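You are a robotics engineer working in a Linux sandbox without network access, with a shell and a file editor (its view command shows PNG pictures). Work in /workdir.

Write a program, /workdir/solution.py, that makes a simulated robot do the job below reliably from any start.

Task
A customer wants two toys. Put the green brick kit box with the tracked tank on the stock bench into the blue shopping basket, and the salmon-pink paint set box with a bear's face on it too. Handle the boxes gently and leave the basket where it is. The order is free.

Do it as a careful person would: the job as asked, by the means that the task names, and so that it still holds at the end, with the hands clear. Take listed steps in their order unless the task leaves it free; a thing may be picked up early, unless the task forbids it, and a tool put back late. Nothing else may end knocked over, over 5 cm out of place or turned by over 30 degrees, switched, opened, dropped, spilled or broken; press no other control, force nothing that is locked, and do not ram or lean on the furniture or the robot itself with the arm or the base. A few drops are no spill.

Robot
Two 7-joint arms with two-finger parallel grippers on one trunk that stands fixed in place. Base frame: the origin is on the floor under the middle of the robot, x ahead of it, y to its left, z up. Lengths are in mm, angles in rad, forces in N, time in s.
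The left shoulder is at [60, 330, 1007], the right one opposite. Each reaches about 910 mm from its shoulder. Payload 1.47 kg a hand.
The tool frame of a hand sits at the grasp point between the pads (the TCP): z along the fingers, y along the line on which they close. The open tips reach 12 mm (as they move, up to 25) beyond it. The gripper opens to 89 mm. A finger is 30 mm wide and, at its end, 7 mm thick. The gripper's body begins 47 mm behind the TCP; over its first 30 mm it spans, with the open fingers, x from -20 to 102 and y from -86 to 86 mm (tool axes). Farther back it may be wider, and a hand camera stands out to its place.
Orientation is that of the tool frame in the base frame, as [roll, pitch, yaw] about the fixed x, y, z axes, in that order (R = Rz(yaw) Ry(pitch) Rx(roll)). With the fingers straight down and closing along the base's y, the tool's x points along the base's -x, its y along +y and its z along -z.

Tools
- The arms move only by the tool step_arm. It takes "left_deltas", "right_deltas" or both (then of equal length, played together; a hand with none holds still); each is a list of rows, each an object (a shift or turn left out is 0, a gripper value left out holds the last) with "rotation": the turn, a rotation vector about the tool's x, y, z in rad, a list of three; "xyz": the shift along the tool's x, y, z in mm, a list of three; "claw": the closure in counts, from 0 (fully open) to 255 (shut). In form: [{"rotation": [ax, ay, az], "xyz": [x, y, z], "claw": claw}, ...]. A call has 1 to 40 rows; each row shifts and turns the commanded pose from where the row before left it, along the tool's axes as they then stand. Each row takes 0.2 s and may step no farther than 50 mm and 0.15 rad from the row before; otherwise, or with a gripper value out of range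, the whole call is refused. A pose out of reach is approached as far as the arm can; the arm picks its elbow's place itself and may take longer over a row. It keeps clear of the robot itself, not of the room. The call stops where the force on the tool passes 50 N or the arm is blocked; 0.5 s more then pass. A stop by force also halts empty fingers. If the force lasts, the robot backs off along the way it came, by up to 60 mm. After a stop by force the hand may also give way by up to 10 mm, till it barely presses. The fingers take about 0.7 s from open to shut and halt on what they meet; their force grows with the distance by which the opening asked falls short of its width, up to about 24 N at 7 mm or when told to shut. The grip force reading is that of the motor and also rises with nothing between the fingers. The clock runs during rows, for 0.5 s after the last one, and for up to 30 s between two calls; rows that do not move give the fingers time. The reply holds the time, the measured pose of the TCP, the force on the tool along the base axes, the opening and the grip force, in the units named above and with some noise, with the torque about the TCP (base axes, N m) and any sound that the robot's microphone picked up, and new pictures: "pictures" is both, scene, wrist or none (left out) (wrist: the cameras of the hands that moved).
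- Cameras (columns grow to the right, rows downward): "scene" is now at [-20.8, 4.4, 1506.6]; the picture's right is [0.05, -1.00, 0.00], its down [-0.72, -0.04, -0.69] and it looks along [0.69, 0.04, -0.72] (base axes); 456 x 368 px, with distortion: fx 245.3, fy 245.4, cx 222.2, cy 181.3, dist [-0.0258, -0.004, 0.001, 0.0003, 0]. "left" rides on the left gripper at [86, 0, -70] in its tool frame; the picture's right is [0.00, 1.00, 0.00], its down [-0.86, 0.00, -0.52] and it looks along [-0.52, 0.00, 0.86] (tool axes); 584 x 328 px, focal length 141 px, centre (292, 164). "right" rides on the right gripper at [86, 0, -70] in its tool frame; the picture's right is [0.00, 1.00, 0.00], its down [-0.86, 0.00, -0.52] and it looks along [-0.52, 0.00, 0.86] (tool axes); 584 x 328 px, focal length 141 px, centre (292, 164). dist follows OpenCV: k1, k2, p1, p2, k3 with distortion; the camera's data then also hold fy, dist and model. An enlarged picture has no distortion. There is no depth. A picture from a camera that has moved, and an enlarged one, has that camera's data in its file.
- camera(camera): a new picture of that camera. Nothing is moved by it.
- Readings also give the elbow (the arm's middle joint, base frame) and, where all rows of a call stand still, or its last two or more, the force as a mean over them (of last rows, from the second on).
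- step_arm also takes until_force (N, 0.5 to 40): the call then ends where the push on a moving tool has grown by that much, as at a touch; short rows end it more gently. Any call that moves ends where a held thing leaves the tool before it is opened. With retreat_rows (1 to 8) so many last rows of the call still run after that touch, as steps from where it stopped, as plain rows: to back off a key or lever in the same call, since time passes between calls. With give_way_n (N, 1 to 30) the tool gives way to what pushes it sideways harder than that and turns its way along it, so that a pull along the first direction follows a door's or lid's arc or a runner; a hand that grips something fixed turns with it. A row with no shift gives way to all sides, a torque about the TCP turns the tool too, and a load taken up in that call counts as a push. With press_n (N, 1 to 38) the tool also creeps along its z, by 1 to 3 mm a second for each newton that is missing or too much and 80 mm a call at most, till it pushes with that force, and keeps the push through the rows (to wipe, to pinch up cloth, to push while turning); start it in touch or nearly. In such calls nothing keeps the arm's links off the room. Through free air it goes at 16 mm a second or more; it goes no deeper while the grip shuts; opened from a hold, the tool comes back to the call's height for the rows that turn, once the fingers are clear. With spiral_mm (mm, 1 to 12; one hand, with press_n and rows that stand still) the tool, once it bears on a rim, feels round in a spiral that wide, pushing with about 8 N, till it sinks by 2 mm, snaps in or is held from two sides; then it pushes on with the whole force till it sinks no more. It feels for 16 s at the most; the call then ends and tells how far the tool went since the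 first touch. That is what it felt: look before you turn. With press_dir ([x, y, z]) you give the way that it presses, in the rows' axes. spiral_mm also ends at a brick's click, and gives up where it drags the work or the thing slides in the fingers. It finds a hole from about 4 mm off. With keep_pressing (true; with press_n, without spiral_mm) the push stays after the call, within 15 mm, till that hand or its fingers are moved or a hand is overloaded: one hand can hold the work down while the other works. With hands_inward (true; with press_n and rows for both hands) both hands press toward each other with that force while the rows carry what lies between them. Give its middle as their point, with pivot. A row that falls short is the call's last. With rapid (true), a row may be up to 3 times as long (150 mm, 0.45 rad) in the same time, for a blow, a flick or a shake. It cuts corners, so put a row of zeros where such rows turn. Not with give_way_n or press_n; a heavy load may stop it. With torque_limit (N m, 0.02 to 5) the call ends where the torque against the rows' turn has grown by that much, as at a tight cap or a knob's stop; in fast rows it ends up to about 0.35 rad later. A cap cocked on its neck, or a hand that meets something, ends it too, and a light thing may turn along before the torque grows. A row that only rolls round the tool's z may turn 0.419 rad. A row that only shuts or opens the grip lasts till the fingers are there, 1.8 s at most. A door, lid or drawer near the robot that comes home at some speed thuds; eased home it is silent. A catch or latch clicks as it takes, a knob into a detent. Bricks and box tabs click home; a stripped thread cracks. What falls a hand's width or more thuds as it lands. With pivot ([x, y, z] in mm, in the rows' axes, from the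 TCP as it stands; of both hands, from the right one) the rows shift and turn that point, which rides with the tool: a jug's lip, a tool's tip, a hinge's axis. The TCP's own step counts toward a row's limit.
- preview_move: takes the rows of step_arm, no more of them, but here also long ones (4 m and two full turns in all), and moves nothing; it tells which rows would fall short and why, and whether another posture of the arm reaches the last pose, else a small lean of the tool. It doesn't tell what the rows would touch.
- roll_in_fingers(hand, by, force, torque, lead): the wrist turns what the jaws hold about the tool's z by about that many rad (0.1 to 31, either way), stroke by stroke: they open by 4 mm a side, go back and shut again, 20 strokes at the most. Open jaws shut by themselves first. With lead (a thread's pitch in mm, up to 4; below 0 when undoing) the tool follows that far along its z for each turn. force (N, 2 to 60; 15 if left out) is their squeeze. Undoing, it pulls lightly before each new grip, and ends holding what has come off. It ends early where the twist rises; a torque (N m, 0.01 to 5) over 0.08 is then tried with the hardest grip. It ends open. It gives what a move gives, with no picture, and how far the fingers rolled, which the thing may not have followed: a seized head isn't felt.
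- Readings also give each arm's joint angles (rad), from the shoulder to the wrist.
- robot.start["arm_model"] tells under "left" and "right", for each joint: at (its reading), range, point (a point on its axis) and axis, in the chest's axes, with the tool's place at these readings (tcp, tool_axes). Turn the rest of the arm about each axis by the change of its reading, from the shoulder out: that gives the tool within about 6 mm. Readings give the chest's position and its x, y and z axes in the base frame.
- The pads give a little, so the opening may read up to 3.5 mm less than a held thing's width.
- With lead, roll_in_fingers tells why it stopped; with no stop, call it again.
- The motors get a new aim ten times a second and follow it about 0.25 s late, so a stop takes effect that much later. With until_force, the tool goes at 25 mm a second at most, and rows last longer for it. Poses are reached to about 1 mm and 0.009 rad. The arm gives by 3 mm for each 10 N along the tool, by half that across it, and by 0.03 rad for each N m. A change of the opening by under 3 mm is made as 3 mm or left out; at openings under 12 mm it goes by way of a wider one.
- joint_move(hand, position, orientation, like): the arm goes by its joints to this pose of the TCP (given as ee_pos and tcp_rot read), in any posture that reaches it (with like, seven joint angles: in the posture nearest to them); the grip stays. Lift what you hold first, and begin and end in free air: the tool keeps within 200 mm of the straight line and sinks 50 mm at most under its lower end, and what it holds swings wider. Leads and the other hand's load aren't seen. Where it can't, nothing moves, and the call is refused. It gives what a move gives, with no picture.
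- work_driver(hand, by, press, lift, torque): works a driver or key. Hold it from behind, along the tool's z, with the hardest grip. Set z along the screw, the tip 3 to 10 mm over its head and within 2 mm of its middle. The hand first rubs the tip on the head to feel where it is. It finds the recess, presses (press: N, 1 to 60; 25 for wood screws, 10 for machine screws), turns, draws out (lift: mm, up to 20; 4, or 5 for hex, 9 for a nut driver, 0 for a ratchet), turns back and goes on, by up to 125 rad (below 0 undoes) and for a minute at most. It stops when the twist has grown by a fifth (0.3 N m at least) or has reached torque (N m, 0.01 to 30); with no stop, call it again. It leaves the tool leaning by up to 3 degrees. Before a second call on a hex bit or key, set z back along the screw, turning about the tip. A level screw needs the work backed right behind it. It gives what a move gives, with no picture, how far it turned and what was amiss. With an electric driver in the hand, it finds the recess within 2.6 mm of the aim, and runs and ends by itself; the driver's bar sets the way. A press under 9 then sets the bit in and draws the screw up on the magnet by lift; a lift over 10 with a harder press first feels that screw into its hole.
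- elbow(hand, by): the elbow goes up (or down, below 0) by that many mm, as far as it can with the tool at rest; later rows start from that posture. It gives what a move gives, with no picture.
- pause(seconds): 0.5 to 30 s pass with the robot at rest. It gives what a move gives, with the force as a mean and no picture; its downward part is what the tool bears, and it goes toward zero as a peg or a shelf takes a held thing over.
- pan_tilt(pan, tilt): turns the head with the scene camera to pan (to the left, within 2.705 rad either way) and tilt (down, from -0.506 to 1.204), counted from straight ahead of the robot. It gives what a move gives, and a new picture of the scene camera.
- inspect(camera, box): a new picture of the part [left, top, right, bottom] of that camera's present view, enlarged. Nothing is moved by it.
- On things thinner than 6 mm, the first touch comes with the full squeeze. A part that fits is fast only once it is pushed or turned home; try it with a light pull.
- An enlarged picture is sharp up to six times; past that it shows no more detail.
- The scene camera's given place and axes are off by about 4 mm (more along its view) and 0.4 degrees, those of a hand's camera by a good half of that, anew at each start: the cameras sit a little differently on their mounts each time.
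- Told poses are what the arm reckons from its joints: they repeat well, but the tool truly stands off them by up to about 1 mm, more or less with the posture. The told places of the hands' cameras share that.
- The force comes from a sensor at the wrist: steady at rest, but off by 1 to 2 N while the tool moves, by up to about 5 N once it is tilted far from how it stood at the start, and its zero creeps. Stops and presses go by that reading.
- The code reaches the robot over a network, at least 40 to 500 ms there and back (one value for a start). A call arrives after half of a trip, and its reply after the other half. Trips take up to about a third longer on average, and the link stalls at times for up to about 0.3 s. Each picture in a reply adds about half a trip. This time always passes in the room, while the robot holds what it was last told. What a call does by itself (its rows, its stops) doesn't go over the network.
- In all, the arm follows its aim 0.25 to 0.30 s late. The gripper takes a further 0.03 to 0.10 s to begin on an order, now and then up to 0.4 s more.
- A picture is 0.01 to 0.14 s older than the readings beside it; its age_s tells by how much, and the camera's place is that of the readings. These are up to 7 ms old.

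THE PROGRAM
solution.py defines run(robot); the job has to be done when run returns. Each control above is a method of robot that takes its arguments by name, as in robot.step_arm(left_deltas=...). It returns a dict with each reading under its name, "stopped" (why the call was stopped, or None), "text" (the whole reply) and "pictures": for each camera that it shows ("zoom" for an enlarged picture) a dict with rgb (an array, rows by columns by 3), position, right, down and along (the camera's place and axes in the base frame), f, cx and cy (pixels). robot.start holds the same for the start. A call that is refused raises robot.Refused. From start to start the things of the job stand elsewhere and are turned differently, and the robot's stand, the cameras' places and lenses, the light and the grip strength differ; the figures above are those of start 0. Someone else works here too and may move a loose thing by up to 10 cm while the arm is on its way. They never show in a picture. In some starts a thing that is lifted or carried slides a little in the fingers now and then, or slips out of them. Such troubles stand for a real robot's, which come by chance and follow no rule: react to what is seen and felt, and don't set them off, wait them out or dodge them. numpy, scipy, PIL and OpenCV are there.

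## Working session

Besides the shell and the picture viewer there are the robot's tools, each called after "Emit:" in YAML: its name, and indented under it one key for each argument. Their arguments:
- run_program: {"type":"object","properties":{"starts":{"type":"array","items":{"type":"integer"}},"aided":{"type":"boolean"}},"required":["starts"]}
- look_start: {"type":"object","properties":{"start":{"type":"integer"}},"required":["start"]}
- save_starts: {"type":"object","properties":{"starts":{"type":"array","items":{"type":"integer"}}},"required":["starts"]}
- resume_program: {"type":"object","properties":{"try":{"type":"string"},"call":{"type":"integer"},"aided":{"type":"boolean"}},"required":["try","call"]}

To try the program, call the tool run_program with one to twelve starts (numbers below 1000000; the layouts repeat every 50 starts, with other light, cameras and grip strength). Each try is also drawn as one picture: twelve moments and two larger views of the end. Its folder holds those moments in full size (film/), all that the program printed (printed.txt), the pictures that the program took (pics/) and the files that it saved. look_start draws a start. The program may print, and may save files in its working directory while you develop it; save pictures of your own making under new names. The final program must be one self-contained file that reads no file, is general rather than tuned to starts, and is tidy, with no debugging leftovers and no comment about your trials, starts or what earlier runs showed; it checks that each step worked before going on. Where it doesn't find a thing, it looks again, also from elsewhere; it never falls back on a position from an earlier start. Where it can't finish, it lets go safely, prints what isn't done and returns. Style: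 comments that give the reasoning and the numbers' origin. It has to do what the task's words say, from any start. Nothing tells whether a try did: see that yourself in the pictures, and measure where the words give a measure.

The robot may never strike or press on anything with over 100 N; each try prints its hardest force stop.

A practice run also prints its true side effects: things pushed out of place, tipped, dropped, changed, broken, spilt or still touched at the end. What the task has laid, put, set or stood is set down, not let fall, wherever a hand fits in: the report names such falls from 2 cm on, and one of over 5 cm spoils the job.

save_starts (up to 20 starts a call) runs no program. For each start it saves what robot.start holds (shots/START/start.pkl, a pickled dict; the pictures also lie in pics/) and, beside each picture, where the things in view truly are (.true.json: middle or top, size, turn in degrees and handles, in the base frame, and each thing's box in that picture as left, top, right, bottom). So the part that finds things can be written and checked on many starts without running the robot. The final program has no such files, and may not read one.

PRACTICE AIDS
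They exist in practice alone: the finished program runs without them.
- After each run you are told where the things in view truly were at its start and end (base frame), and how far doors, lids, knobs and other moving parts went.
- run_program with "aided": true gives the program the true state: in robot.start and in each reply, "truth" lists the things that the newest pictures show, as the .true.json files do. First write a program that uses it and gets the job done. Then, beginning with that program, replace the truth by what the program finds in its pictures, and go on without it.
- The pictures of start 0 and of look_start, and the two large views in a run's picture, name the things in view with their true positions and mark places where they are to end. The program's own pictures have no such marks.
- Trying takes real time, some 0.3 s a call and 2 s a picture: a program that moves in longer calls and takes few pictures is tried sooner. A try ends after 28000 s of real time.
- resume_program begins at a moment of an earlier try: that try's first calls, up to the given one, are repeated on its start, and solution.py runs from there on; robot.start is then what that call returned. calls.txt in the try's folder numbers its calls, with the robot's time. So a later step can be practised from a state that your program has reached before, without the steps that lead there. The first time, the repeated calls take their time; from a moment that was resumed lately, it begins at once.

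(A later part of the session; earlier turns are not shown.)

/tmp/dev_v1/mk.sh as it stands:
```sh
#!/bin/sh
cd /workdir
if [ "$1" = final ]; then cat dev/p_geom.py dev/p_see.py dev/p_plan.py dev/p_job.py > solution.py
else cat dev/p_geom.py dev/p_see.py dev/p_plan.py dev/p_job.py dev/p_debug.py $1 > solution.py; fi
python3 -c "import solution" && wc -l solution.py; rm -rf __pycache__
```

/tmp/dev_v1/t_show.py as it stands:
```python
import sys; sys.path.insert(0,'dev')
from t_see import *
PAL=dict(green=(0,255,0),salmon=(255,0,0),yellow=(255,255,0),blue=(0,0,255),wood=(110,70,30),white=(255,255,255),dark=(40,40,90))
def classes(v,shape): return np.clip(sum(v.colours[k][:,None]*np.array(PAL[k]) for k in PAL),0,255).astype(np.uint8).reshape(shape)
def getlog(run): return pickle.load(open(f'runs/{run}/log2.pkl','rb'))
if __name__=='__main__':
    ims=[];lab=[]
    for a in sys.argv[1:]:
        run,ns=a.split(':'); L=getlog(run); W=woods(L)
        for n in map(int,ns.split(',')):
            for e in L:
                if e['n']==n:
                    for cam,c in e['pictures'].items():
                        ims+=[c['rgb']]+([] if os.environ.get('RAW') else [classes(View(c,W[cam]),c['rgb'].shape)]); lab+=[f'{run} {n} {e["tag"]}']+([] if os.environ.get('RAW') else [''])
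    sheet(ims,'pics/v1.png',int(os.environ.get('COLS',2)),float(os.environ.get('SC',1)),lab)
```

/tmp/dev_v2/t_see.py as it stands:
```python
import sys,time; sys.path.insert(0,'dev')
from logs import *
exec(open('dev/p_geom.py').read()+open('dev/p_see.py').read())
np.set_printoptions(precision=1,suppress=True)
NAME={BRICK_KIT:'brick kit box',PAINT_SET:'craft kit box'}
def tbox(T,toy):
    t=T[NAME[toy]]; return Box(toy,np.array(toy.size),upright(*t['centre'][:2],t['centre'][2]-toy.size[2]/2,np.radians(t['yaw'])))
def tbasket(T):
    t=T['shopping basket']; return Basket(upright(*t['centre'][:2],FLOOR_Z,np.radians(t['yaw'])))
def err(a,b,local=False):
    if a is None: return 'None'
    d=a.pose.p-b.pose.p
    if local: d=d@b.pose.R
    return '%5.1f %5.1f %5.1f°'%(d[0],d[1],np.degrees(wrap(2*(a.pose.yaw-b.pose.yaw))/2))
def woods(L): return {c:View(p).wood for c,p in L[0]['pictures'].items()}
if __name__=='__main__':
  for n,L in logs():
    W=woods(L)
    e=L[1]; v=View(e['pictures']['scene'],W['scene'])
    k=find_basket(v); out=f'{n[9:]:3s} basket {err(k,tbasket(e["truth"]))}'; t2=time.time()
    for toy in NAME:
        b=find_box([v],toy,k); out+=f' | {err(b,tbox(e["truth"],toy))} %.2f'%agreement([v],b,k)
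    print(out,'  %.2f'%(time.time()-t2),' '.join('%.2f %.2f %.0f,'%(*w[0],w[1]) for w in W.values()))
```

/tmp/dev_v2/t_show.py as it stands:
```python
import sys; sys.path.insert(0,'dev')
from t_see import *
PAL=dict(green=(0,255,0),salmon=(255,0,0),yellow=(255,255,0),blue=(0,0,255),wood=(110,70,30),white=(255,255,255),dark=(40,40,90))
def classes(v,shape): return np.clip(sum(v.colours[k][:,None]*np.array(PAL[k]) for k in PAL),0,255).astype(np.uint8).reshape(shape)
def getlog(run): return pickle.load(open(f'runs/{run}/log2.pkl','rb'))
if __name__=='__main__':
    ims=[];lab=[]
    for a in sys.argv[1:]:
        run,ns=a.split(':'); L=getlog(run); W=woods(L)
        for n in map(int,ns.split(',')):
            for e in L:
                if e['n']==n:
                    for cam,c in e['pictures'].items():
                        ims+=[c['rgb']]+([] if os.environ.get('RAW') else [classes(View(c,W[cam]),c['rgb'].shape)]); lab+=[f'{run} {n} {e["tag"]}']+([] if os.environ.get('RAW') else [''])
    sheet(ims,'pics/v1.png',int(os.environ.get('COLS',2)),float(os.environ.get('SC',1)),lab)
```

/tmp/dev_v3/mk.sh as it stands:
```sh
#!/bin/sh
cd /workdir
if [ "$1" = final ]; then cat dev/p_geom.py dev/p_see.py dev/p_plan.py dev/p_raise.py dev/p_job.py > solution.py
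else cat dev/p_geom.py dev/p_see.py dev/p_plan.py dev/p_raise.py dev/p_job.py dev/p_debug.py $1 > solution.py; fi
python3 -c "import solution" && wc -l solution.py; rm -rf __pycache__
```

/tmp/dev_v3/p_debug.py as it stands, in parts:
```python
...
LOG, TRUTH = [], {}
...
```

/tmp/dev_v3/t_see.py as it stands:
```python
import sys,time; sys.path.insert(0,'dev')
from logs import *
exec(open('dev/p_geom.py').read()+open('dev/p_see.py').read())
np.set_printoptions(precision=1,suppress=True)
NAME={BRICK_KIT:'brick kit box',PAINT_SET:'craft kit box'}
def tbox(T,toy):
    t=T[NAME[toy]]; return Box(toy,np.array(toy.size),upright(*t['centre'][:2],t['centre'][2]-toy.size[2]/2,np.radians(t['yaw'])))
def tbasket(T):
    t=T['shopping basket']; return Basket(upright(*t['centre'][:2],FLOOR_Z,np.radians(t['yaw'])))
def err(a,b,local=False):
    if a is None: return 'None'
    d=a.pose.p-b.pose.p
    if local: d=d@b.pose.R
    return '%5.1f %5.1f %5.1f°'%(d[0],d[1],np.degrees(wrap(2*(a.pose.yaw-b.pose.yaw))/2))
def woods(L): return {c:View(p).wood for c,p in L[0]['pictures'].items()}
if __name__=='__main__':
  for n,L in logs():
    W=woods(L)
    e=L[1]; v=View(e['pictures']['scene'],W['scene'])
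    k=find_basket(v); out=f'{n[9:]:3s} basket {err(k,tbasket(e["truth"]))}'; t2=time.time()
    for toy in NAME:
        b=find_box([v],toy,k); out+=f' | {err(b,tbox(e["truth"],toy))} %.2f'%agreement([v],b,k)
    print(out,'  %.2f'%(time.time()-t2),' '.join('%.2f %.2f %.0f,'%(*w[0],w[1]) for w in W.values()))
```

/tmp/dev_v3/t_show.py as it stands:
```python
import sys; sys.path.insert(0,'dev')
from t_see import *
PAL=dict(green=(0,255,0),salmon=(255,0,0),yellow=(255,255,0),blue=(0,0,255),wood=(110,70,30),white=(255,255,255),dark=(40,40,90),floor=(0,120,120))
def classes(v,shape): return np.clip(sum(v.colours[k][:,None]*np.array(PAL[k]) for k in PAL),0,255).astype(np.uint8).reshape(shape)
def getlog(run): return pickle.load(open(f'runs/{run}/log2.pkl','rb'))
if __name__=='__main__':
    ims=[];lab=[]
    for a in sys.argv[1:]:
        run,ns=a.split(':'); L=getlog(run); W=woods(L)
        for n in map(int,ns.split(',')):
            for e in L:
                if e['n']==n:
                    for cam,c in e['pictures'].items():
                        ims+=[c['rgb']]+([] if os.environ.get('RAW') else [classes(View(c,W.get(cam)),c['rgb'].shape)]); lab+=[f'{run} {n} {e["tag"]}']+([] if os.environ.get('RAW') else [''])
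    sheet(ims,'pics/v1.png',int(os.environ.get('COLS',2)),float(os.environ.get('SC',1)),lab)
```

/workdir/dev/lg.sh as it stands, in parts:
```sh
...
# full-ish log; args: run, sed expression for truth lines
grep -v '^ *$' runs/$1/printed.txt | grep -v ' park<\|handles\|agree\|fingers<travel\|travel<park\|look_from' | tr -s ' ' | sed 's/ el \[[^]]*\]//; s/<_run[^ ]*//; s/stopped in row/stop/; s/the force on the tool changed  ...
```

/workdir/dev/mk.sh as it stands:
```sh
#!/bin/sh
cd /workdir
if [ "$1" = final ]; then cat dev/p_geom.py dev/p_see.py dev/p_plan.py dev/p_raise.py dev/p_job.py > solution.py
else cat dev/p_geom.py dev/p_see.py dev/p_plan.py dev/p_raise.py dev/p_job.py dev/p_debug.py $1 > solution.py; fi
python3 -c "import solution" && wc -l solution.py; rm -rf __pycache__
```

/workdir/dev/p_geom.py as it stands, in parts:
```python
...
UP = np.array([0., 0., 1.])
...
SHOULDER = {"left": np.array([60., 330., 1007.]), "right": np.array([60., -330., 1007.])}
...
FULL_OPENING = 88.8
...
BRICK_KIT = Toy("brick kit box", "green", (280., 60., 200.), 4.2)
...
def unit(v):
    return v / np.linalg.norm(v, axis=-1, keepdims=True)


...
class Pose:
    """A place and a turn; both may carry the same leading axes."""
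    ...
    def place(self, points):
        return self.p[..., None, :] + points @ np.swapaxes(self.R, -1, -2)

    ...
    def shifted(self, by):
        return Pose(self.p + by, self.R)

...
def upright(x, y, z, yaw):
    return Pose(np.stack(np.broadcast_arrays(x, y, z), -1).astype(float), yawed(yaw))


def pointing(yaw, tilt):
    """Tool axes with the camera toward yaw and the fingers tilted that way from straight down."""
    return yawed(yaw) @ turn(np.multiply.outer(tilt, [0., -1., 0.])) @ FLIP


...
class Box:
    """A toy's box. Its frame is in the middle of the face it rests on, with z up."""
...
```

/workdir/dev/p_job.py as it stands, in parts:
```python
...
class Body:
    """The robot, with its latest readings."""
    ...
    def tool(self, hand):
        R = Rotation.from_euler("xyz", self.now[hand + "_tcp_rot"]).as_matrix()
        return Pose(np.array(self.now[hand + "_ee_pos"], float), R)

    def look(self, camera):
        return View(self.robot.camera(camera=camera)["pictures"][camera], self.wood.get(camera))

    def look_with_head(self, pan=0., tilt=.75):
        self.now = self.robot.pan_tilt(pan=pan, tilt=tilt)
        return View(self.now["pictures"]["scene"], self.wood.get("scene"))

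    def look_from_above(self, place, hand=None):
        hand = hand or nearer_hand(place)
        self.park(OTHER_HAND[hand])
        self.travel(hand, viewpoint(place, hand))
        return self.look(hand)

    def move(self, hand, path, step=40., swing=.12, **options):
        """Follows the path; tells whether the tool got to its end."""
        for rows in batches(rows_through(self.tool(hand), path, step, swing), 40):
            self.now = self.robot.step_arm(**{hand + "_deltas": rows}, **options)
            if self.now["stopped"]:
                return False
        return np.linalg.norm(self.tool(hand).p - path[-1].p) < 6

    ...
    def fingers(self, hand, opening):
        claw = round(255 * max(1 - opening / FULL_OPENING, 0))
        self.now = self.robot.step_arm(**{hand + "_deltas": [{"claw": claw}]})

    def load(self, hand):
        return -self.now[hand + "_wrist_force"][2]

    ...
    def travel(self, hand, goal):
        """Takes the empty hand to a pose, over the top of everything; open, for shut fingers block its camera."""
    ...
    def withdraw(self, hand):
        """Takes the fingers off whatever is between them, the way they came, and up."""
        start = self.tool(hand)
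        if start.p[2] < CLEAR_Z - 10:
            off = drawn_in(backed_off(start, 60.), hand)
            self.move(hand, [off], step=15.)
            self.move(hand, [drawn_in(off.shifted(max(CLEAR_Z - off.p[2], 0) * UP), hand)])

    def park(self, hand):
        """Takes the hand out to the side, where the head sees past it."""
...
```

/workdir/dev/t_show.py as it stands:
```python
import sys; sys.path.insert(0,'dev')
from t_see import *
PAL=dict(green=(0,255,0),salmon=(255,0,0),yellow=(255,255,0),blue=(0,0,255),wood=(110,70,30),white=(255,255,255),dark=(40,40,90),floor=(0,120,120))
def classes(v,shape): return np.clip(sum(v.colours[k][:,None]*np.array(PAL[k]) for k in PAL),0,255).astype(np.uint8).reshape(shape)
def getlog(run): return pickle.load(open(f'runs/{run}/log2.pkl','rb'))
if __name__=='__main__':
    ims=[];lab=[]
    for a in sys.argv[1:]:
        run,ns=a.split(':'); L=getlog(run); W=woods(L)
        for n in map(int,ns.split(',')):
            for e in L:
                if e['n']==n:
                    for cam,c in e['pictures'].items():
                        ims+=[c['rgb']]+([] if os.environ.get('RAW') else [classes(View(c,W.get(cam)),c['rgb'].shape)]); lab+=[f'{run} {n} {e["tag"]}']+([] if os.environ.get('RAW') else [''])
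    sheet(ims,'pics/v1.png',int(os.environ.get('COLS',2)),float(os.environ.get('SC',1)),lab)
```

View /workdir/pics/v1.png

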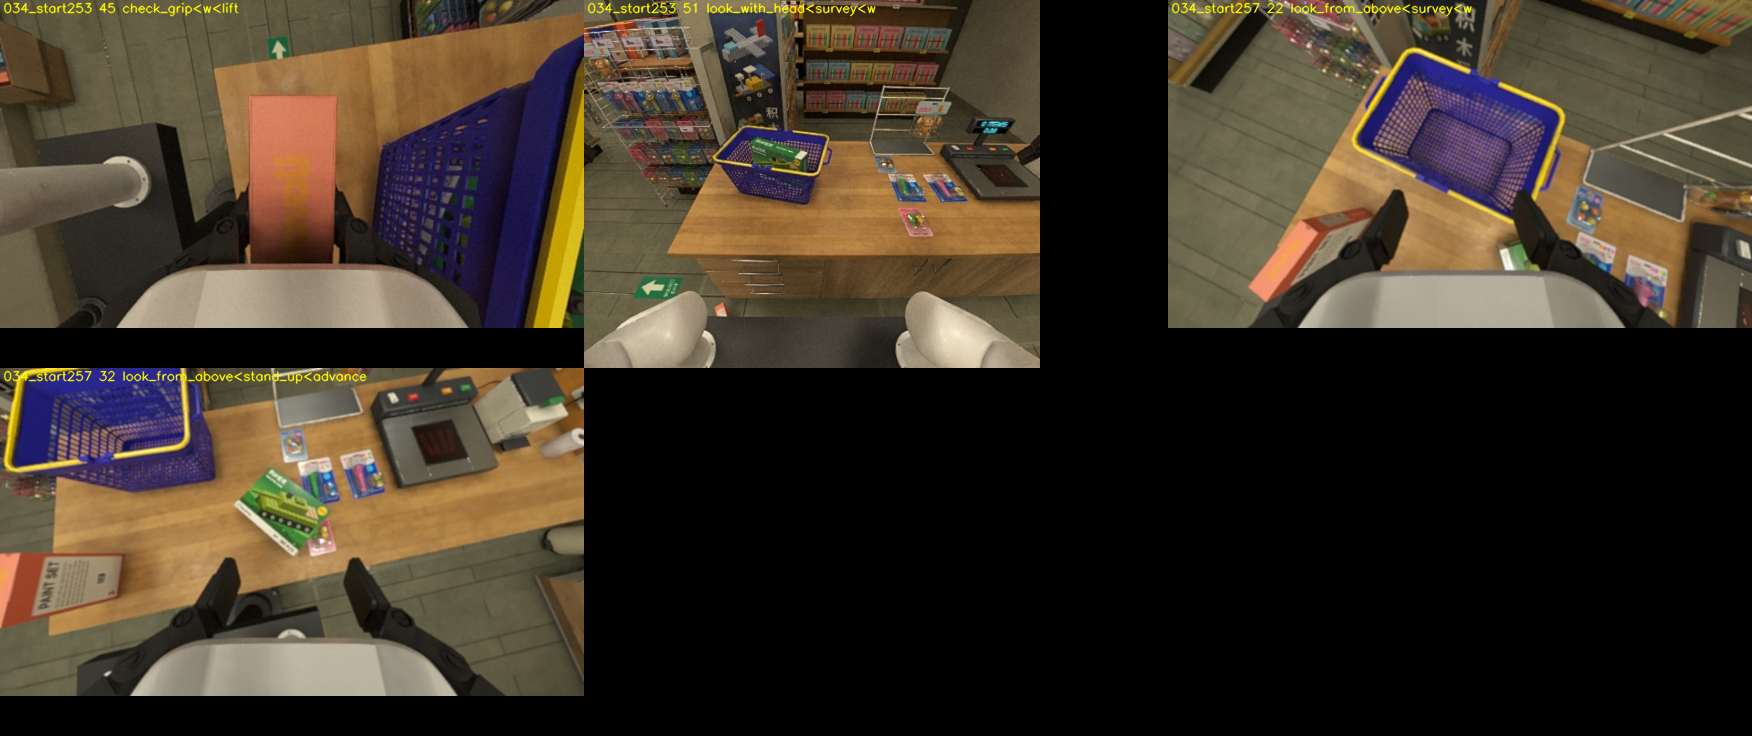

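```bash
cd /workdir && sed -n '17,23p' runs/034_start257/calls.txt; cat > dev/x_pinch.py <<'E'

# ---- experiment: pinch a lying box's corner from above ----
def _run(robot):
    body = Body(robot); hand = 'right'
    body.look_with_head()
    T = TRUTH['brick kit box']; print({k: v for k, v in T.items()})
    print([ (k, v.get('centre'), v.get('size'), v.get('yaw')) for k, v in TRUTH.items()])
    slab = Box(BRICK_KIT, np.array([280., 200., 60.]), upright(*T['centre'][:2], T['centre'][2] - 30, np.radians(T['yaw'])))
    corners = slab.pose.place(np.array([[sx * 140, sy * 100, 60] for sx in (-1, 1) for sy in (-1, 1)], float))
    k = np.argmin(corners[:, 1]); sx, sy = (-1, -1, 1, 1)[k], (-1, 1, -1, 1)[k]
    inward = slab.pose.R @ unit(np.array([-sx, -sy, 0.]))
    print('corner', corners[k], inward)
    yaw = np.arctan2(inward[1], inward[0])
    for inset in (32., 40.):
        grip = Pose(corners[k] + inset * inward + (12 - 12) * UP, pointing(yaw, 0.))
        body.travel(hand, grip.shifted(150 * UP)); body.look(hand)
        body.move(hand, [grip], until_force=4); body.look(hand)
        for opening in (70, 60, 50, 40):
            body.fingers(hand, opening)
            if body.now[hand + '_grip_width'] > opening + 3: break
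        body.look(hand)
        body.move(hand, [grip.shifted(25 * UP)], step=8.); body.look(hand)
        body.move(hand, [grip], until_force=4)
        body.fingers(hand, FULL_OPENING); body.withdraw(hand)
E
dev/mk.sh dev/x_pinch.py
```

```text
17 60.9 s step_arm
18 62.6 s joint_move
19 63.7 s pan_tilt
20 65.4 s step_arm
21 70.0 s step_arm
22 70.2 s camera
23 83.8 s step_arm
1358 solution.py
```

Emit:
resume_program:
  try: "034_start257"
  call: 20
  aided: true

```text
start 257: the program ran to its end; ended at 115 s after 31 calls; force stops 0; side effects: none; picture: runs/035_start257/film.png
truly, at the start (base frame, mm): brick kit box middle [478.0, -302.0, 900.0], turned -141.0 degrees; shopping basket middle [878.0, 14.0, 908.0], turned 88.0 degrees; craft kit box middle [458.0, 249.0, 905.0], turned 170.0 degrees
truly, at the end (base frame, mm): brick kit box middle [592.0, -388.0, 844.0], turned -145.0 degrees; shopping basket middle [878.0, 14.0, 908.0], turned 88.0 degrees; craft kit box middle [458.0, 249.0, 905.0], turned 170.0 degrees; sticky hand toy middle [459.0, -506.0, 814.0], turned -90.0 degrees; blow pipe toy middle [674.0, -574.0, 823.0], turned -90.0 degrees; blow pipe toy middle [665.0, -757.0, 823.0], turned -88.0 degrees; bouncy ball pack middle [853.0, -504.0, 814.0], turned -93.0 degrees
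truly, parts that move: left basket handle turns from 0 (shut) to 97 (open) degrees: -0 at the start, -0 to -0 on the way, -0 at the end; right basket handle turns from 0 (shut) to 97 (open) degrees: -0 at the start, -0 to -0 on the way, -0 at the end
```

```bash
cd /workdir && grep -v '^ *$' runs/035_start257/printed.txt | tr -s ' ' | sed "s/, ('shopp.*//; s/ el \[[^]]*\]//" | cut -c1-600; export OMP_NUM_THREADS=1; RAW=1 COLS=3 python3 dev/t_show.py 035_start257:1,3,5,9,10,11,12
```

```text
 truth [('brick', [562.0, -400.0, 845.0], -142.0, 90)
{'name': 'brick kit box', 'centre': [562.0, -400.0, 845.0], 'size': [280.0, 60.0, 200.0], 'yaw': -142.0, 'tilt': 90, 'foot_top_z': [800.0, 890.0]}
[('brick kit box', [562.0, -400.0, 845.0], [280.0, 60.0, 200.0], -142.0)
corner [ 513.2 -565. 875. ] [0.1 1. 0. ]
 2 71.6 r travel<_run [517, -532, 1026] F [-0.2, 0.0, -0.2] w 88.8 0.1 q7 -1.9 
 truth [('brick', [562.0, -400.0, 845.0], -142.0, 90)
 4 78.3 r _run<_run_code [518, -533, 895] F [1.3, -0.5, 1.1] w 88.8 0.5 q7 -1.9 stopped in row 4 (right hand): the force on the tool changed by as much as was asked; the commanded pose now lies on the row's line, as far along as the tool got
 truth [('brick', [562.0, -400.0, 845.0], -142.0, 90)
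 6 80.9 r fingers<_run<_run_code [516, -534, 898] F [-0.3, -0.4, 2.2] w 70.3 0.8 q7 -1.9 stopped in row 1 (right hand): the held thing left the tool; the commanded pose is now the measured one
 7 82.2 r fingers<_run<_run_code [517, -535, 900] F [-1.9, -0.2, 5.5] w 61.4 5.9 q7 -1.9 
 8 83.8 r fingers<_run<_run_code [517, -536, 903] F [-0.8, 0.1, 3.2] w 50.3 0.8 q7 -1.9 stopped in row 1 (right hand): the held thing left the tool; the commanded pose is now the measured one
 9 85.6 r fingers<_run<_run_code [518, -536, 905] F [-0.6, -0.1, 2.0] w 40.7 0.0 q7 -1.9 stopped in row 1 (right hand): the held thing left the tool; the commanded pose is now the measured one
 truth [('brick', [582.0, -394.0, 847.0], -145.0, 93)
 11 86.8 r _run<_run_code [520, -536, 905] F [1.3, -2.5, 6.5] w 41.1 1.3 q7 -1.9 
 truth [('brick', [582.0, -394.0, 848.0], -145.0, 93)
 13 88.3 r _run<_run_code [520, -536, 905] F [-2.2, 0.0, 3.0] w 39.6 0.6 q7 -1.9 stopped in row 1 (right hand): the force on the tool changed by as much as was asked; the commanded pose now lies on the row's line, as far along as the tool got
 14 89.5 r fingers<_run<_run_code [520, -536, 903] F [0.3, -0.6, 0.3] w 88.8 0.1 q7 -1.9 
 15 91.2 r withdraw<_run [519, -536, 964] F [-0.1, -0.1, -0.4] w 88.8 0.0 q7 -1.9 
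 16 92.8 r withdraw<_run [519, -536, 1120] F [-0.1, 0.0, -0.1] w 88.8 0.2 q7 -1.9 
 17 95.3 r travel<_run [518, -525, 1025] F [-0.3, -0.5, -0.2] w 88.8 0.1 q7 -1.9 
 truth [('brick', [585.0, -394.0, 844.0], -143.0, 90)
 19 101.8 r _run<_run_code [519, -525, 896] F [-0.2, -0.2, 1.9] w 89.2 0.7 q7 -1.9 stopped in row 4 (right hand): the force on the tool changed by as much as was asked; the commanded pose now lies on the row's line, as far along as the tool got
 truth [('brick', [585.0, -394.0, 845.0], -143.0, 90)
 21 103.4 r fingers<_run<_run_code [520, -526, 898] F [1.2, -0.8, 4.1] w 70.3 1.8 q7 -1.9 
 22 104.4 r fingers<_run<_run_code [521, -526, 901] F [2.6, -0.6, 6.4] w 60.3 2.6 q7 -1.9 
 23 106.3 r fingers<_run<_run_code [521, -525, 901] F [0.2, 1.4, 3.3] w 51.1 0.7 q7 -1.9 stopped in row 1 (right hand): the held thing left the tool; the commanded pose is now the measured one
 24 107.6 r fingers<_run<_run_code [521, -526, 902] F [-0.8, -0.1, 5.4] w 40.7 1.8 q7 -1.9 
 truth [('brick', [589.0, -389.0, 850.0], -147.0, 96)
 26 109.3 r _run<_run_code [521, -525, 903] F [-0.3, 1.4, 3.0] w 40.3 1.2 q7 -1.9 stopped in row 1 (right hand): the held thing left the tool; the commanded pose is now the measured one
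 truth [('brick', [589.0, -388.0, 849.0], -147.0, 95)
 28 110.7 r _run<_run_code [522, -525, 904] F [-0.7, 0.8, 3.4] w 40.3 0.9 q7 -1.9 stopped in row 1 (right hand): the force on the tool changed by as much as was asked; the commanded pose now lies on the row's line, as far along as the tool got
 29 112.4 r fingers<_run<_run_code [522, -526, 904] F [0.1, -0.5, 0.0] w 88.8 0.1 q7 -1.9 
 30 113.9 r withdraw<_run [521, -526, 963] F [0.2, -0.4, 0.0] w 88.8 0.1 q7 -1.9 
 31 115.3 r withdraw<_run [521, -525, 1118] F [0.0, -0.1, -0.9] w 88.8 0.0 q7 -1.9 
```

View /workdir/pics/v1.png

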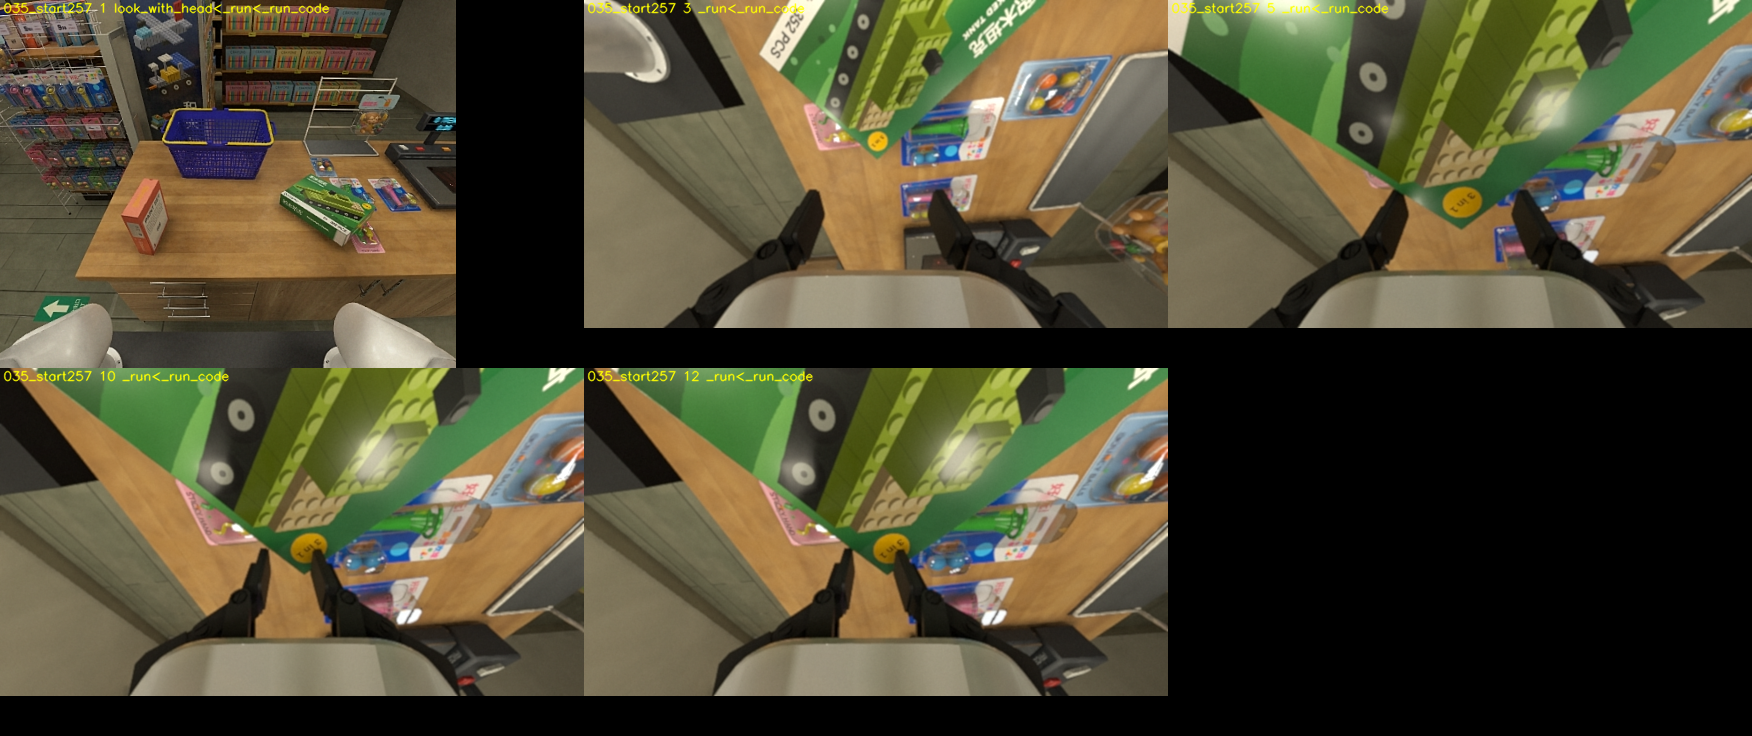

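```bash
cd /workdir && python3 - <<'E'
s=open('dev/x_pinch.py').read()
s=s.replace("for inset in (32., 40.):","for inset in (17.,):").replace("(12 - 12) * UP","0 * UP").replace("for opening in (70, 60, 50, 40):","for opening in (70, 62, 54, 46, 38):").replace("opening + 3: break","opening + 4: break")
open('dev/x_pinch.py','w').write(s)
E
dev/mk.sh dev/x_pinch.py
```

```text
1358 solution.py
```

Emit:
resume_program:
  try: "034_start257"
  call: 20
  aided: true

```text
start 257: the program ran to its end; ended at 93 s after 17 calls; force stops 0; side effects: none; picture: runs/036_start257/film.png
truly, at the start (base frame, mm): brick kit box middle [478.0, -302.0, 900.0], turned -141.0 degrees; shopping basket middle [878.0, 14.0, 908.0], turned 88.0 degrees; craft kit box middle [458.0, 249.0, 905.0], turned 170.0 degrees
truly, at the end (base frame, mm): brick kit box middle [565.0, -388.0, 844.0], turned -143.0 degrees; shopping basket middle [878.0, 14.0, 908.0], turned 88.0 degrees; craft kit box middle [458.0, 249.0, 905.0], turned 170.0 degrees; sticky hand toy middle [455.0, -517.0, 814.0], turned -89.0 degrees; blow pipe toy middle [668.0, -570.0, 823.0], turned -91.0 degrees; blow pipe toy middle [665.0, -757.0, 823.0], turned -88.0 degrees
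```

```bash
cd /workdir && grep -v '^ *$' runs/036_start257/printed.txt | tr -s ' ' | sed "s/, ('shopp.*//; s/ el \[[^]]*\]//" | cut -c1-160 | tail -n +4
```

```text
corner [ 513.2 -565. 875. ] [0.1 1. 0. ]
 2 71.8 r travel<_run [515, -547, 1025] F [-0.1, -0.6, -0.2] w 88.8 0.1 q7 -1.9 
 truth [('brick', [562.0, -400.0, 845.0], -142.0, 90)
 4 78.7 r _run<_run_code [515, -548, 875] F [0.1, -0.3, 0.0] w 88.8 0.0 q7 -1.9 
 truth [('brick', [562.0, -400.0, 845.0], -142.0, 90)
 6 80.3 r fingers<_run<_run_code [515, -548, 875] F [0.1, -0.5, 0.0] w 69.6 0.0 q7 -1.9 
 7 81.3 r fingers<_run<_run_code [515, -548, 875] F [0.2, -0.8, 0.0] w 62.2 0.8 q7 -1.9 
 8 82.4 r fingers<_run<_run_code [515, -549, 876] F [-0.7, -2.6, 1.6] w 53.3 3.2 q7 -1.9 
 9 83.4 r fingers<_run<_run_code [515, -548, 876] F [-0.1, -2.1, 1.9] w 47.4 4.1 q7 -1.9 
 10 84.5 r fingers<_run<_run_code [515, -548, 875] F [-1.8, -1.6, 1.0] w 38.1 0.4 q7 -1.9 stopped in row 1 (right hand): the held thing left the tool; the comma
 truth [('brick', [565.0, -388.0, 845.0], -143.0, 90)
 12 86.3 r _run<_run_code [515, -548, 899] F [-0.5, 0.0, -0.4] w 37.7 0.1 q7 -1.9 
 truth [('brick', [565.0, -388.0, 845.0], -143.0, 90)
 14 88.2 r _run<_run_code [515, -548, 875] F [-0.5, -1.1, 0.4] w 37.7 0.5 q7 -1.9 
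 15 89.5 r fingers<_run<_run_code [516, -549, 875] F [-0.2, -0.3, -0.1] w 88.8 0.1 q7 -1.9 
 16 91.0 r withdraw<_run [516, -549, 936] F [-0.1, -0.2, -0.2] w 88.8 0.1 q7 -1.9 
 17 92.6 r withdraw<_run [514, -550, 1119] F [0.1, -0.6, -0.6] w 88.8 0.2 q7 -1.9 
```

```bash
cd /workdir && python3 - <<'E'
import pickle,glob
for r in ('017_start101','023_start101','024_start113','028_start113','035_start257'):
    L=pickle.load(open(f'runs/{r}/log2.pkl','rb')); last=None; print(r)
    for e in L:
        s=' | '.join(f"{k[:6]} {[int(x) for x in v['centre']]} {v['yaw']:.0f} t{v['tilt']}" for k,v in e['truth'].items() if not k.startswith(('shop','craft')) and 'centre' in v and 'handle' not in k and 'drawer' not in k and 'yaw' in v and k in e['seen'])
        if s!=last and len(e['seen'])>3: print('  ',e['n'],s[:230])
        last=s
E
```

```text
017_start101
   5 brick  [619, -430, 856] 170 t74 | blow p [654, -580, 823] -91 t90
   7 brick  [619, -430, 856] 170 t74 | sticky [455, -520, 814] -90 t90
   22 brick  [409, -460, 855] 175 t77 | blow p [460, -604, 823] -86 t90 | sticky [291, -523, 813] -106 t83
   24 brick  [409, -460, 855] 175 t77 | sticky [291, -523, 813] -106 t83
   36 brick  [409, -460, 855] 175 t77 | blow p [460, -604, 823] -86 t90 | sticky [291, -523, 813] -106 t83
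   38 brick  [409, -460, 855] 175 t77 | sticky [291, -523, 813] -106 t83
   50 brick  [409, -460, 855] 175 t77 | blow p [460, -604, 823] -86 t90 | sticky [291, -523, 813] -106 t83
   52 brick  [409, -460, 855] 175 t77 | sticky [291, -523, 813] -106 t83
   64 brick  [409, -460, 855] 175 t77 | blow p [460, -604, 823] -86 t90 | sticky [291, -523, 813] -106 t83
   66 brick  [409, -460, 855] 175 t77 | sticky [291, -523, 813] -106 t83
   78 brick  [409, -460, 855] 175 t77 | blow p [460, -604, 823] -86 t90 | sticky [291, -523, 813] -106 t83
   80 brick  [409, -460, 855] 175 t77 | sticky [291, -523, 813] -106 t83
   92 brick  [409, -460, 855] 175 t77 | blow p [460, -604, 823] -86 t90 | sticky [291, -523, 813] -106 t83
   94 brick  [409, -460, 855] 175 t77 | sticky [291, -523, 813] -106 t83
023_start101
   5 brick  [619, -430, 856] 170 t74 | blow p [654, -580, 823] -91 t90
   7 brick  [619, -430, 856] 170 t74 | sticky [455, -520, 814] -90 t90
   19 brick  [619, -430, 856] 170 t74 | blow p [654, -580, 823] -91 t90 | sticky [455, -520, 814] -90 t90
   21 brick  [619, -430, 856] 170 t74 | sticky [455, -520, 814] -90 t90
   33 brick  [617, -431, 856] 170 t78 | blow p [654, -580, 823] -91 t90 | sticky [455, -520, 814] -90 t90
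   35 brick  [617, -431, 856] 170 t78 | sticky [455, -520, 814] -90 t90
   48 brick  [620, -414, 856] 167 t75 | blow p [643, -554, 823] -103 t90
   50 brick  [620, -414, 856] 167 t75 | sticky [455, -520, 814] -90 t90
024_start113
   5 brick  [581, -486, 867] -44 t85 | sticky [508, -531, 814] -88 t90
   19 brick  [580, -485, 867] -44 t85 | sticky [509, -531, 814] -88 t90
   33 brick  [577, -481, 866] -44 t85 | sticky [509, -531, 814] -88 t90
   47 brick  [576, -478, 865] -44 t85 | sticky [509, -531, 814] -88 t90
   61 brick  [575, -478, 865] -44 t85 | sticky [509, -531, 814] -88 t90
   75 brick  [575, -477, 865] -44 t85 | sticky [509, -531, 814] -88 t90
028_start113
   5 brick  [581, -486, 867] -44 t85 | sticky [508, -531, 814] -88 t90
   21 brick  [493, -405, 847] -25 t80 | sticky [496, -521, 814] -87 t90
   23 brick  [493, -405, 847] -25 t80
   37 brick  [442, -390, 847] -19 t80 | sticky [456, -504, 814] -84 t90
   54 brick  [461, -381, 847] -32 t80 | sticky [456, -504, 814] -84 t90
035_start257
   3 brick  [562, -400, 845] -142 t90 | sticky [455, -520, 814] -90 t90 | blow p [665, -757, 823] -88 t90 | bouncy [853, -504, 814] -93 t90
   10 brick  [582, -394, 847] -145 t93 | sticky [464, -513, 814] -90 t90 | blow p [665, -757, 823] -88 t90 | bouncy [853, -504, 814] -93 t90
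   12 brick  [582, -394, 848] -145 t93 | sticky [464, -513, 814] -90 t90 | blow p [665, -757, 823] -88 t90 | bouncy [853, -504, 814] -93 t90
   18 brick  [585, -394, 844] -143 t90 | sticky [466, -515, 814] -90 t90 | blow p [665, -757, 823] -88 t90 | bouncy [853, -504, 814] -93 t90
   20 brick  [585, -394, 845] -143 t90 | sticky [466, -515, 814] -90 t90 | blow p [665, -757, 823] -88 t90 | bouncy [853, -504, 814] -93 t90
   25 brick  [589, -389, 850] -147 t96 | sticky [458, -505, 814] -90 t90 | blow p [665, -757, 823] -88 t90 | bouncy [853, -504, 814] -93 t90
   27 brick  [589, -388, 849] -147 t95 | sticky [458, -505, 814] -90 t90 | blow p [665, -757, 823] -88 t90 | bouncy [853, -504, 814] -93 t90
```

```bash
cd /workdir && cat > dev/x_off.py <<'E'

# ---- experiment: push a box off the packs with rising fingers ----
def _packs():
    print('PACKS', ' | '.join(f"{k[:6]} {[int(x) for x in v['centre']]} {v['yaw']:.0f} t{v['tilt']}" for k, v in TRUTH.items() if k.startswith(('brick', 'sticky', 'blow', 'bouncy'))))
def _run(robot):
    body = Body(robot); hand = 'right'
    for h in SHOULDER: body.park(h)
    body.look_with_head(); _packs()
    T = TRUTH['brick kit box']; top = T['foot_top_z'][1]
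    slab = upright(*T['centre'][:2], 800., np.radians(T['yaw']))
    normals = slab.R @ np.array([[1, 0, 0], [0, 1, 0], [-1, 0, 0], [0, -1, 0]], float).T
    k = np.argmin(normals[1]); n = normals[:, k]; half = (140, 100)[k % 2]
    yaw = np.arctan2(n[1], n[0]); print('face', k, n, 'top', top)
    R = pointing(yaw, 0.)
    start = Pose(slab.p + n * (half + 15 + 12) + (top - 800 - 38) * UP, R)
    body.travel(hand, start.shifted(180 * UP)); body.look(hand)
    body.move(hand, [start], until_force=4)
    here = body.tool(hand)
    end = Pose(start.p - 120 * n, R); end.p[2] = top + 2
    body.move(hand, [here.shifted(3 * UP), end], until_force=10)
    body.move(hand, [body.tool(hand).shifted(20 * n), body.tool(hand).shifted(20 * n + 150 * UP)])
    body.park(hand); body.look_with_head(); body.look_from_above(np.array([560., -480, 800])); _packs()
E
dev/mk.sh dev/x_off.py
```

```text
1356 solution.py
```

Emit:
resume_program:
  try: "034_start257"
  call: 20
  aided: true

```text
start 257: the program ran to its end; ended at 97 s after 13 calls; force stops 0; side effects: hand pink was pushed out of place; picture: runs/037_start257/film.png
truly, at the start (base frame, mm): brick kit box middle [478.0, -302.0, 900.0], turned -141.0 degrees; shopping basket middle [878.0, 14.0, 908.0], turned 88.0 degrees; craft kit box middle [458.0, 249.0, 905.0], turned 170.0 degrees
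truly, at the end (base frame, mm): brick kit box middle [500.0, -315.0, 845.0], turned -146.0 degrees; shopping basket middle [878.0, 14.0, 908.0], turned 88.0 degrees; craft kit box middle [458.0, 249.0, 905.0], turned 170.0 degrees; sticky hand toy middle [399.0, -442.0, 814.0], turned -81.0 degrees
truly, parts that move: left basket handle turns from 0 (shut) to 97 (open) degrees: -0 at the start, -0 to -0 on the way, -0 at the end
```

Emit:
resume_program:
  try: "012_start101"
  call: 31
  aided: true

```text
start 101: the program ran to its end; ended at 127 s after 13 calls; force stops 0; side effects: kit tank was dropped, not set down; brick kit box was let fall 31 cm into its place; picture: runs/038_start101/film.png
truly, at the start (base frame, mm): brick kit box middle [843.0, -351.0, 900.0], turned 164.0 degrees; shopping basket middle [526.0, -27.0, 908.0], turned 178.0 degrees; craft kit box middle [464.0, 338.0, 905.0], turned -14.0 degrees; right basket handle middle [360.0, -20.0, 1021.0], turned to -0.0 degrees (shut 0.0, open 97.0); left basket handle middle [692.0, -34.0, 1021.0], turned to -0.0 degrees (shut 0.0, open 97.0); sticky hand toy middle [455.0, -520.0, 814.0], turned -90.0 degrees
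truly, at the end (base frame, mm): brick kit box middle [625.0, -396.0, 831.0], turned 171.0 degrees; shopping basket middle [526.0, -27.0, 908.0], turned 178.0 degrees; craft kit box middle [464.0, 338.0, 905.0], turned -14.0 degrees; sticky hand toy middle [455.0, -520.0, 814.0], turned -90.0 degrees
truly, parts that move: right basket handle turns from 0 (shut) to 97 (open) degrees: -0 at the start, -0 to -0 on the way, -0 at the end; left basket handle turns from 0 (shut) to 97 (open) degrees: -0 at the start, -0 to -0 on the way, -0 at the end
```

Emit:
resume_program:
  try: "012_start113"
  call: 31
  aided: true

```text
start 113: the program ran to its end; ended at 120 s after 13 calls; force stops 0; side effects: kit tank was dropped, not set down; brick kit box was let fall 28 cm into its place; picture: runs/039_start113/film.png
truly, at the start (base frame, mm): brick kit box middle [723.0, -333.0, 900.0], turned 20.0 degrees; shopping basket middle [665.0, -54.0, 908.0], turned -8.0 degrees; craft kit box middle [784.0, 198.0, 905.0], turned 12.0 degrees; left basket handle middle [501.0, -30.0, 1021.0], turned to -0.0 degrees (shut 0.0, open 97.0); sticky hand toy middle [505.0, -520.0, 814.0], turned -90.0 degrees
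truly, at the end (base frame, mm): brick kit box middle [615.0, -437.0, 861.0], turned -39.0 degrees; shopping basket middle [665.0, -54.0, 908.0], turned -8.0 degrees; craft kit box middle [784.0, 198.0, 905.0], turned 12.0 degrees; sticky hand toy middle [508.0, -531.0, 814.0], turned -88.0 degrees
truly, parts that move: left basket handle turns from 0 (shut) to 97 (open) degrees: -0 at the start, -0 to -0 on the way, -0 at the end; right basket handle turns from 0 (shut) to 97 (open) degrees: -0 at the start, -0 to -0 on the way, -0 at the end
```

```bash
cd /workdir && for r in 037 038 039; do grep -v '^ *$' runs/$r*/printed.txt | tr -s ' ' | grep 'PACKS\|face\| _run<\|Error' | sed "s/, ('shopp.*//; s/ el \[[^]]*\]//" | cut -c1-200; done
```

```text
PACKS brick [562, -400, 845] -142 t90
face 1 [ 0.6 -0.8 0. ] top 890.0
 4 78.9 r _run<_run_code [640, -500, 858] F [0.0, -0.1, 0.8] w 88.8 0.4 q7 0.7 stopped in row 5 (right hand): the force on the tool changed by as much as was asked; the commanded pose now lies on the 
 5 84.7 r _run<_run_code [566, -406, 892] F [0.0, -1.7, -0.7] w 88.8 0.2 q7 0.8 
 6 86.5 r _run<_run_code [578, -423, 1043] F [-0.1, -0.3, 0.0] w 88.8 0.0 q7 0.7 
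PACKS brick [500, -315, 845] -146 t90 | blow p [668, -570, 823] -91 t90 | sticky [399, -442, 814] -81 t90 | bouncy [853, -504, 814] -93 t90
PACKS brick [619, -430, 856] 170 t74
face 1 [-0.2 -1. 0. ] top 911.0
 4 107.8 r _run<_run_code [597, -554, 874] F [-0.2, 0.0, 0.1] w 88.9 0.1 q7 1.4 
 5 113.7 r _run<_run_code [618, -437, 913] F [-0.1, -0.1, 0.0] w 88.9 0.0 q7 1.6 
 6 115.5 r _run<_run_code [614, -457, 1063] F [-0.4, -0.1, -0.1] w 88.9 0.0 q7 1.6 
PACKS brick [625, -396, 831] 171 t90 | blow p [665, -757, 823] -88 t90 | sticky [455, -520, 814] -90 t90 | bouncy [853, -504, 814] -93 t90
PACKS brick [581, -486, 867] -44 t85
face 3 [-0.7 -0.7 0. ] top 934.0
 4 100.5 r _run<_run_code [492, -577, 896] F [0.2, -0.1, 0.2] w 88.9 0.1 q7 1.9 
 5 106.3 r _run<_run_code [576, -491, 935] F [-0.1, -0.1, -0.1] w 88.9 0.0 q7 2.1 
 6 107.9 r _run<_run_code [562, -506, 1085] F [0.0, -0.1, -0.6] w 88.9 0.0 q7 2.0 
PACKS brick [615, -437, 861] -39 t81 | sticky [508, -531, 814] -88 t90 | blow p [715, -757, 823] -88 t90 | bouncy [903, -504, 814] -93 t90
```

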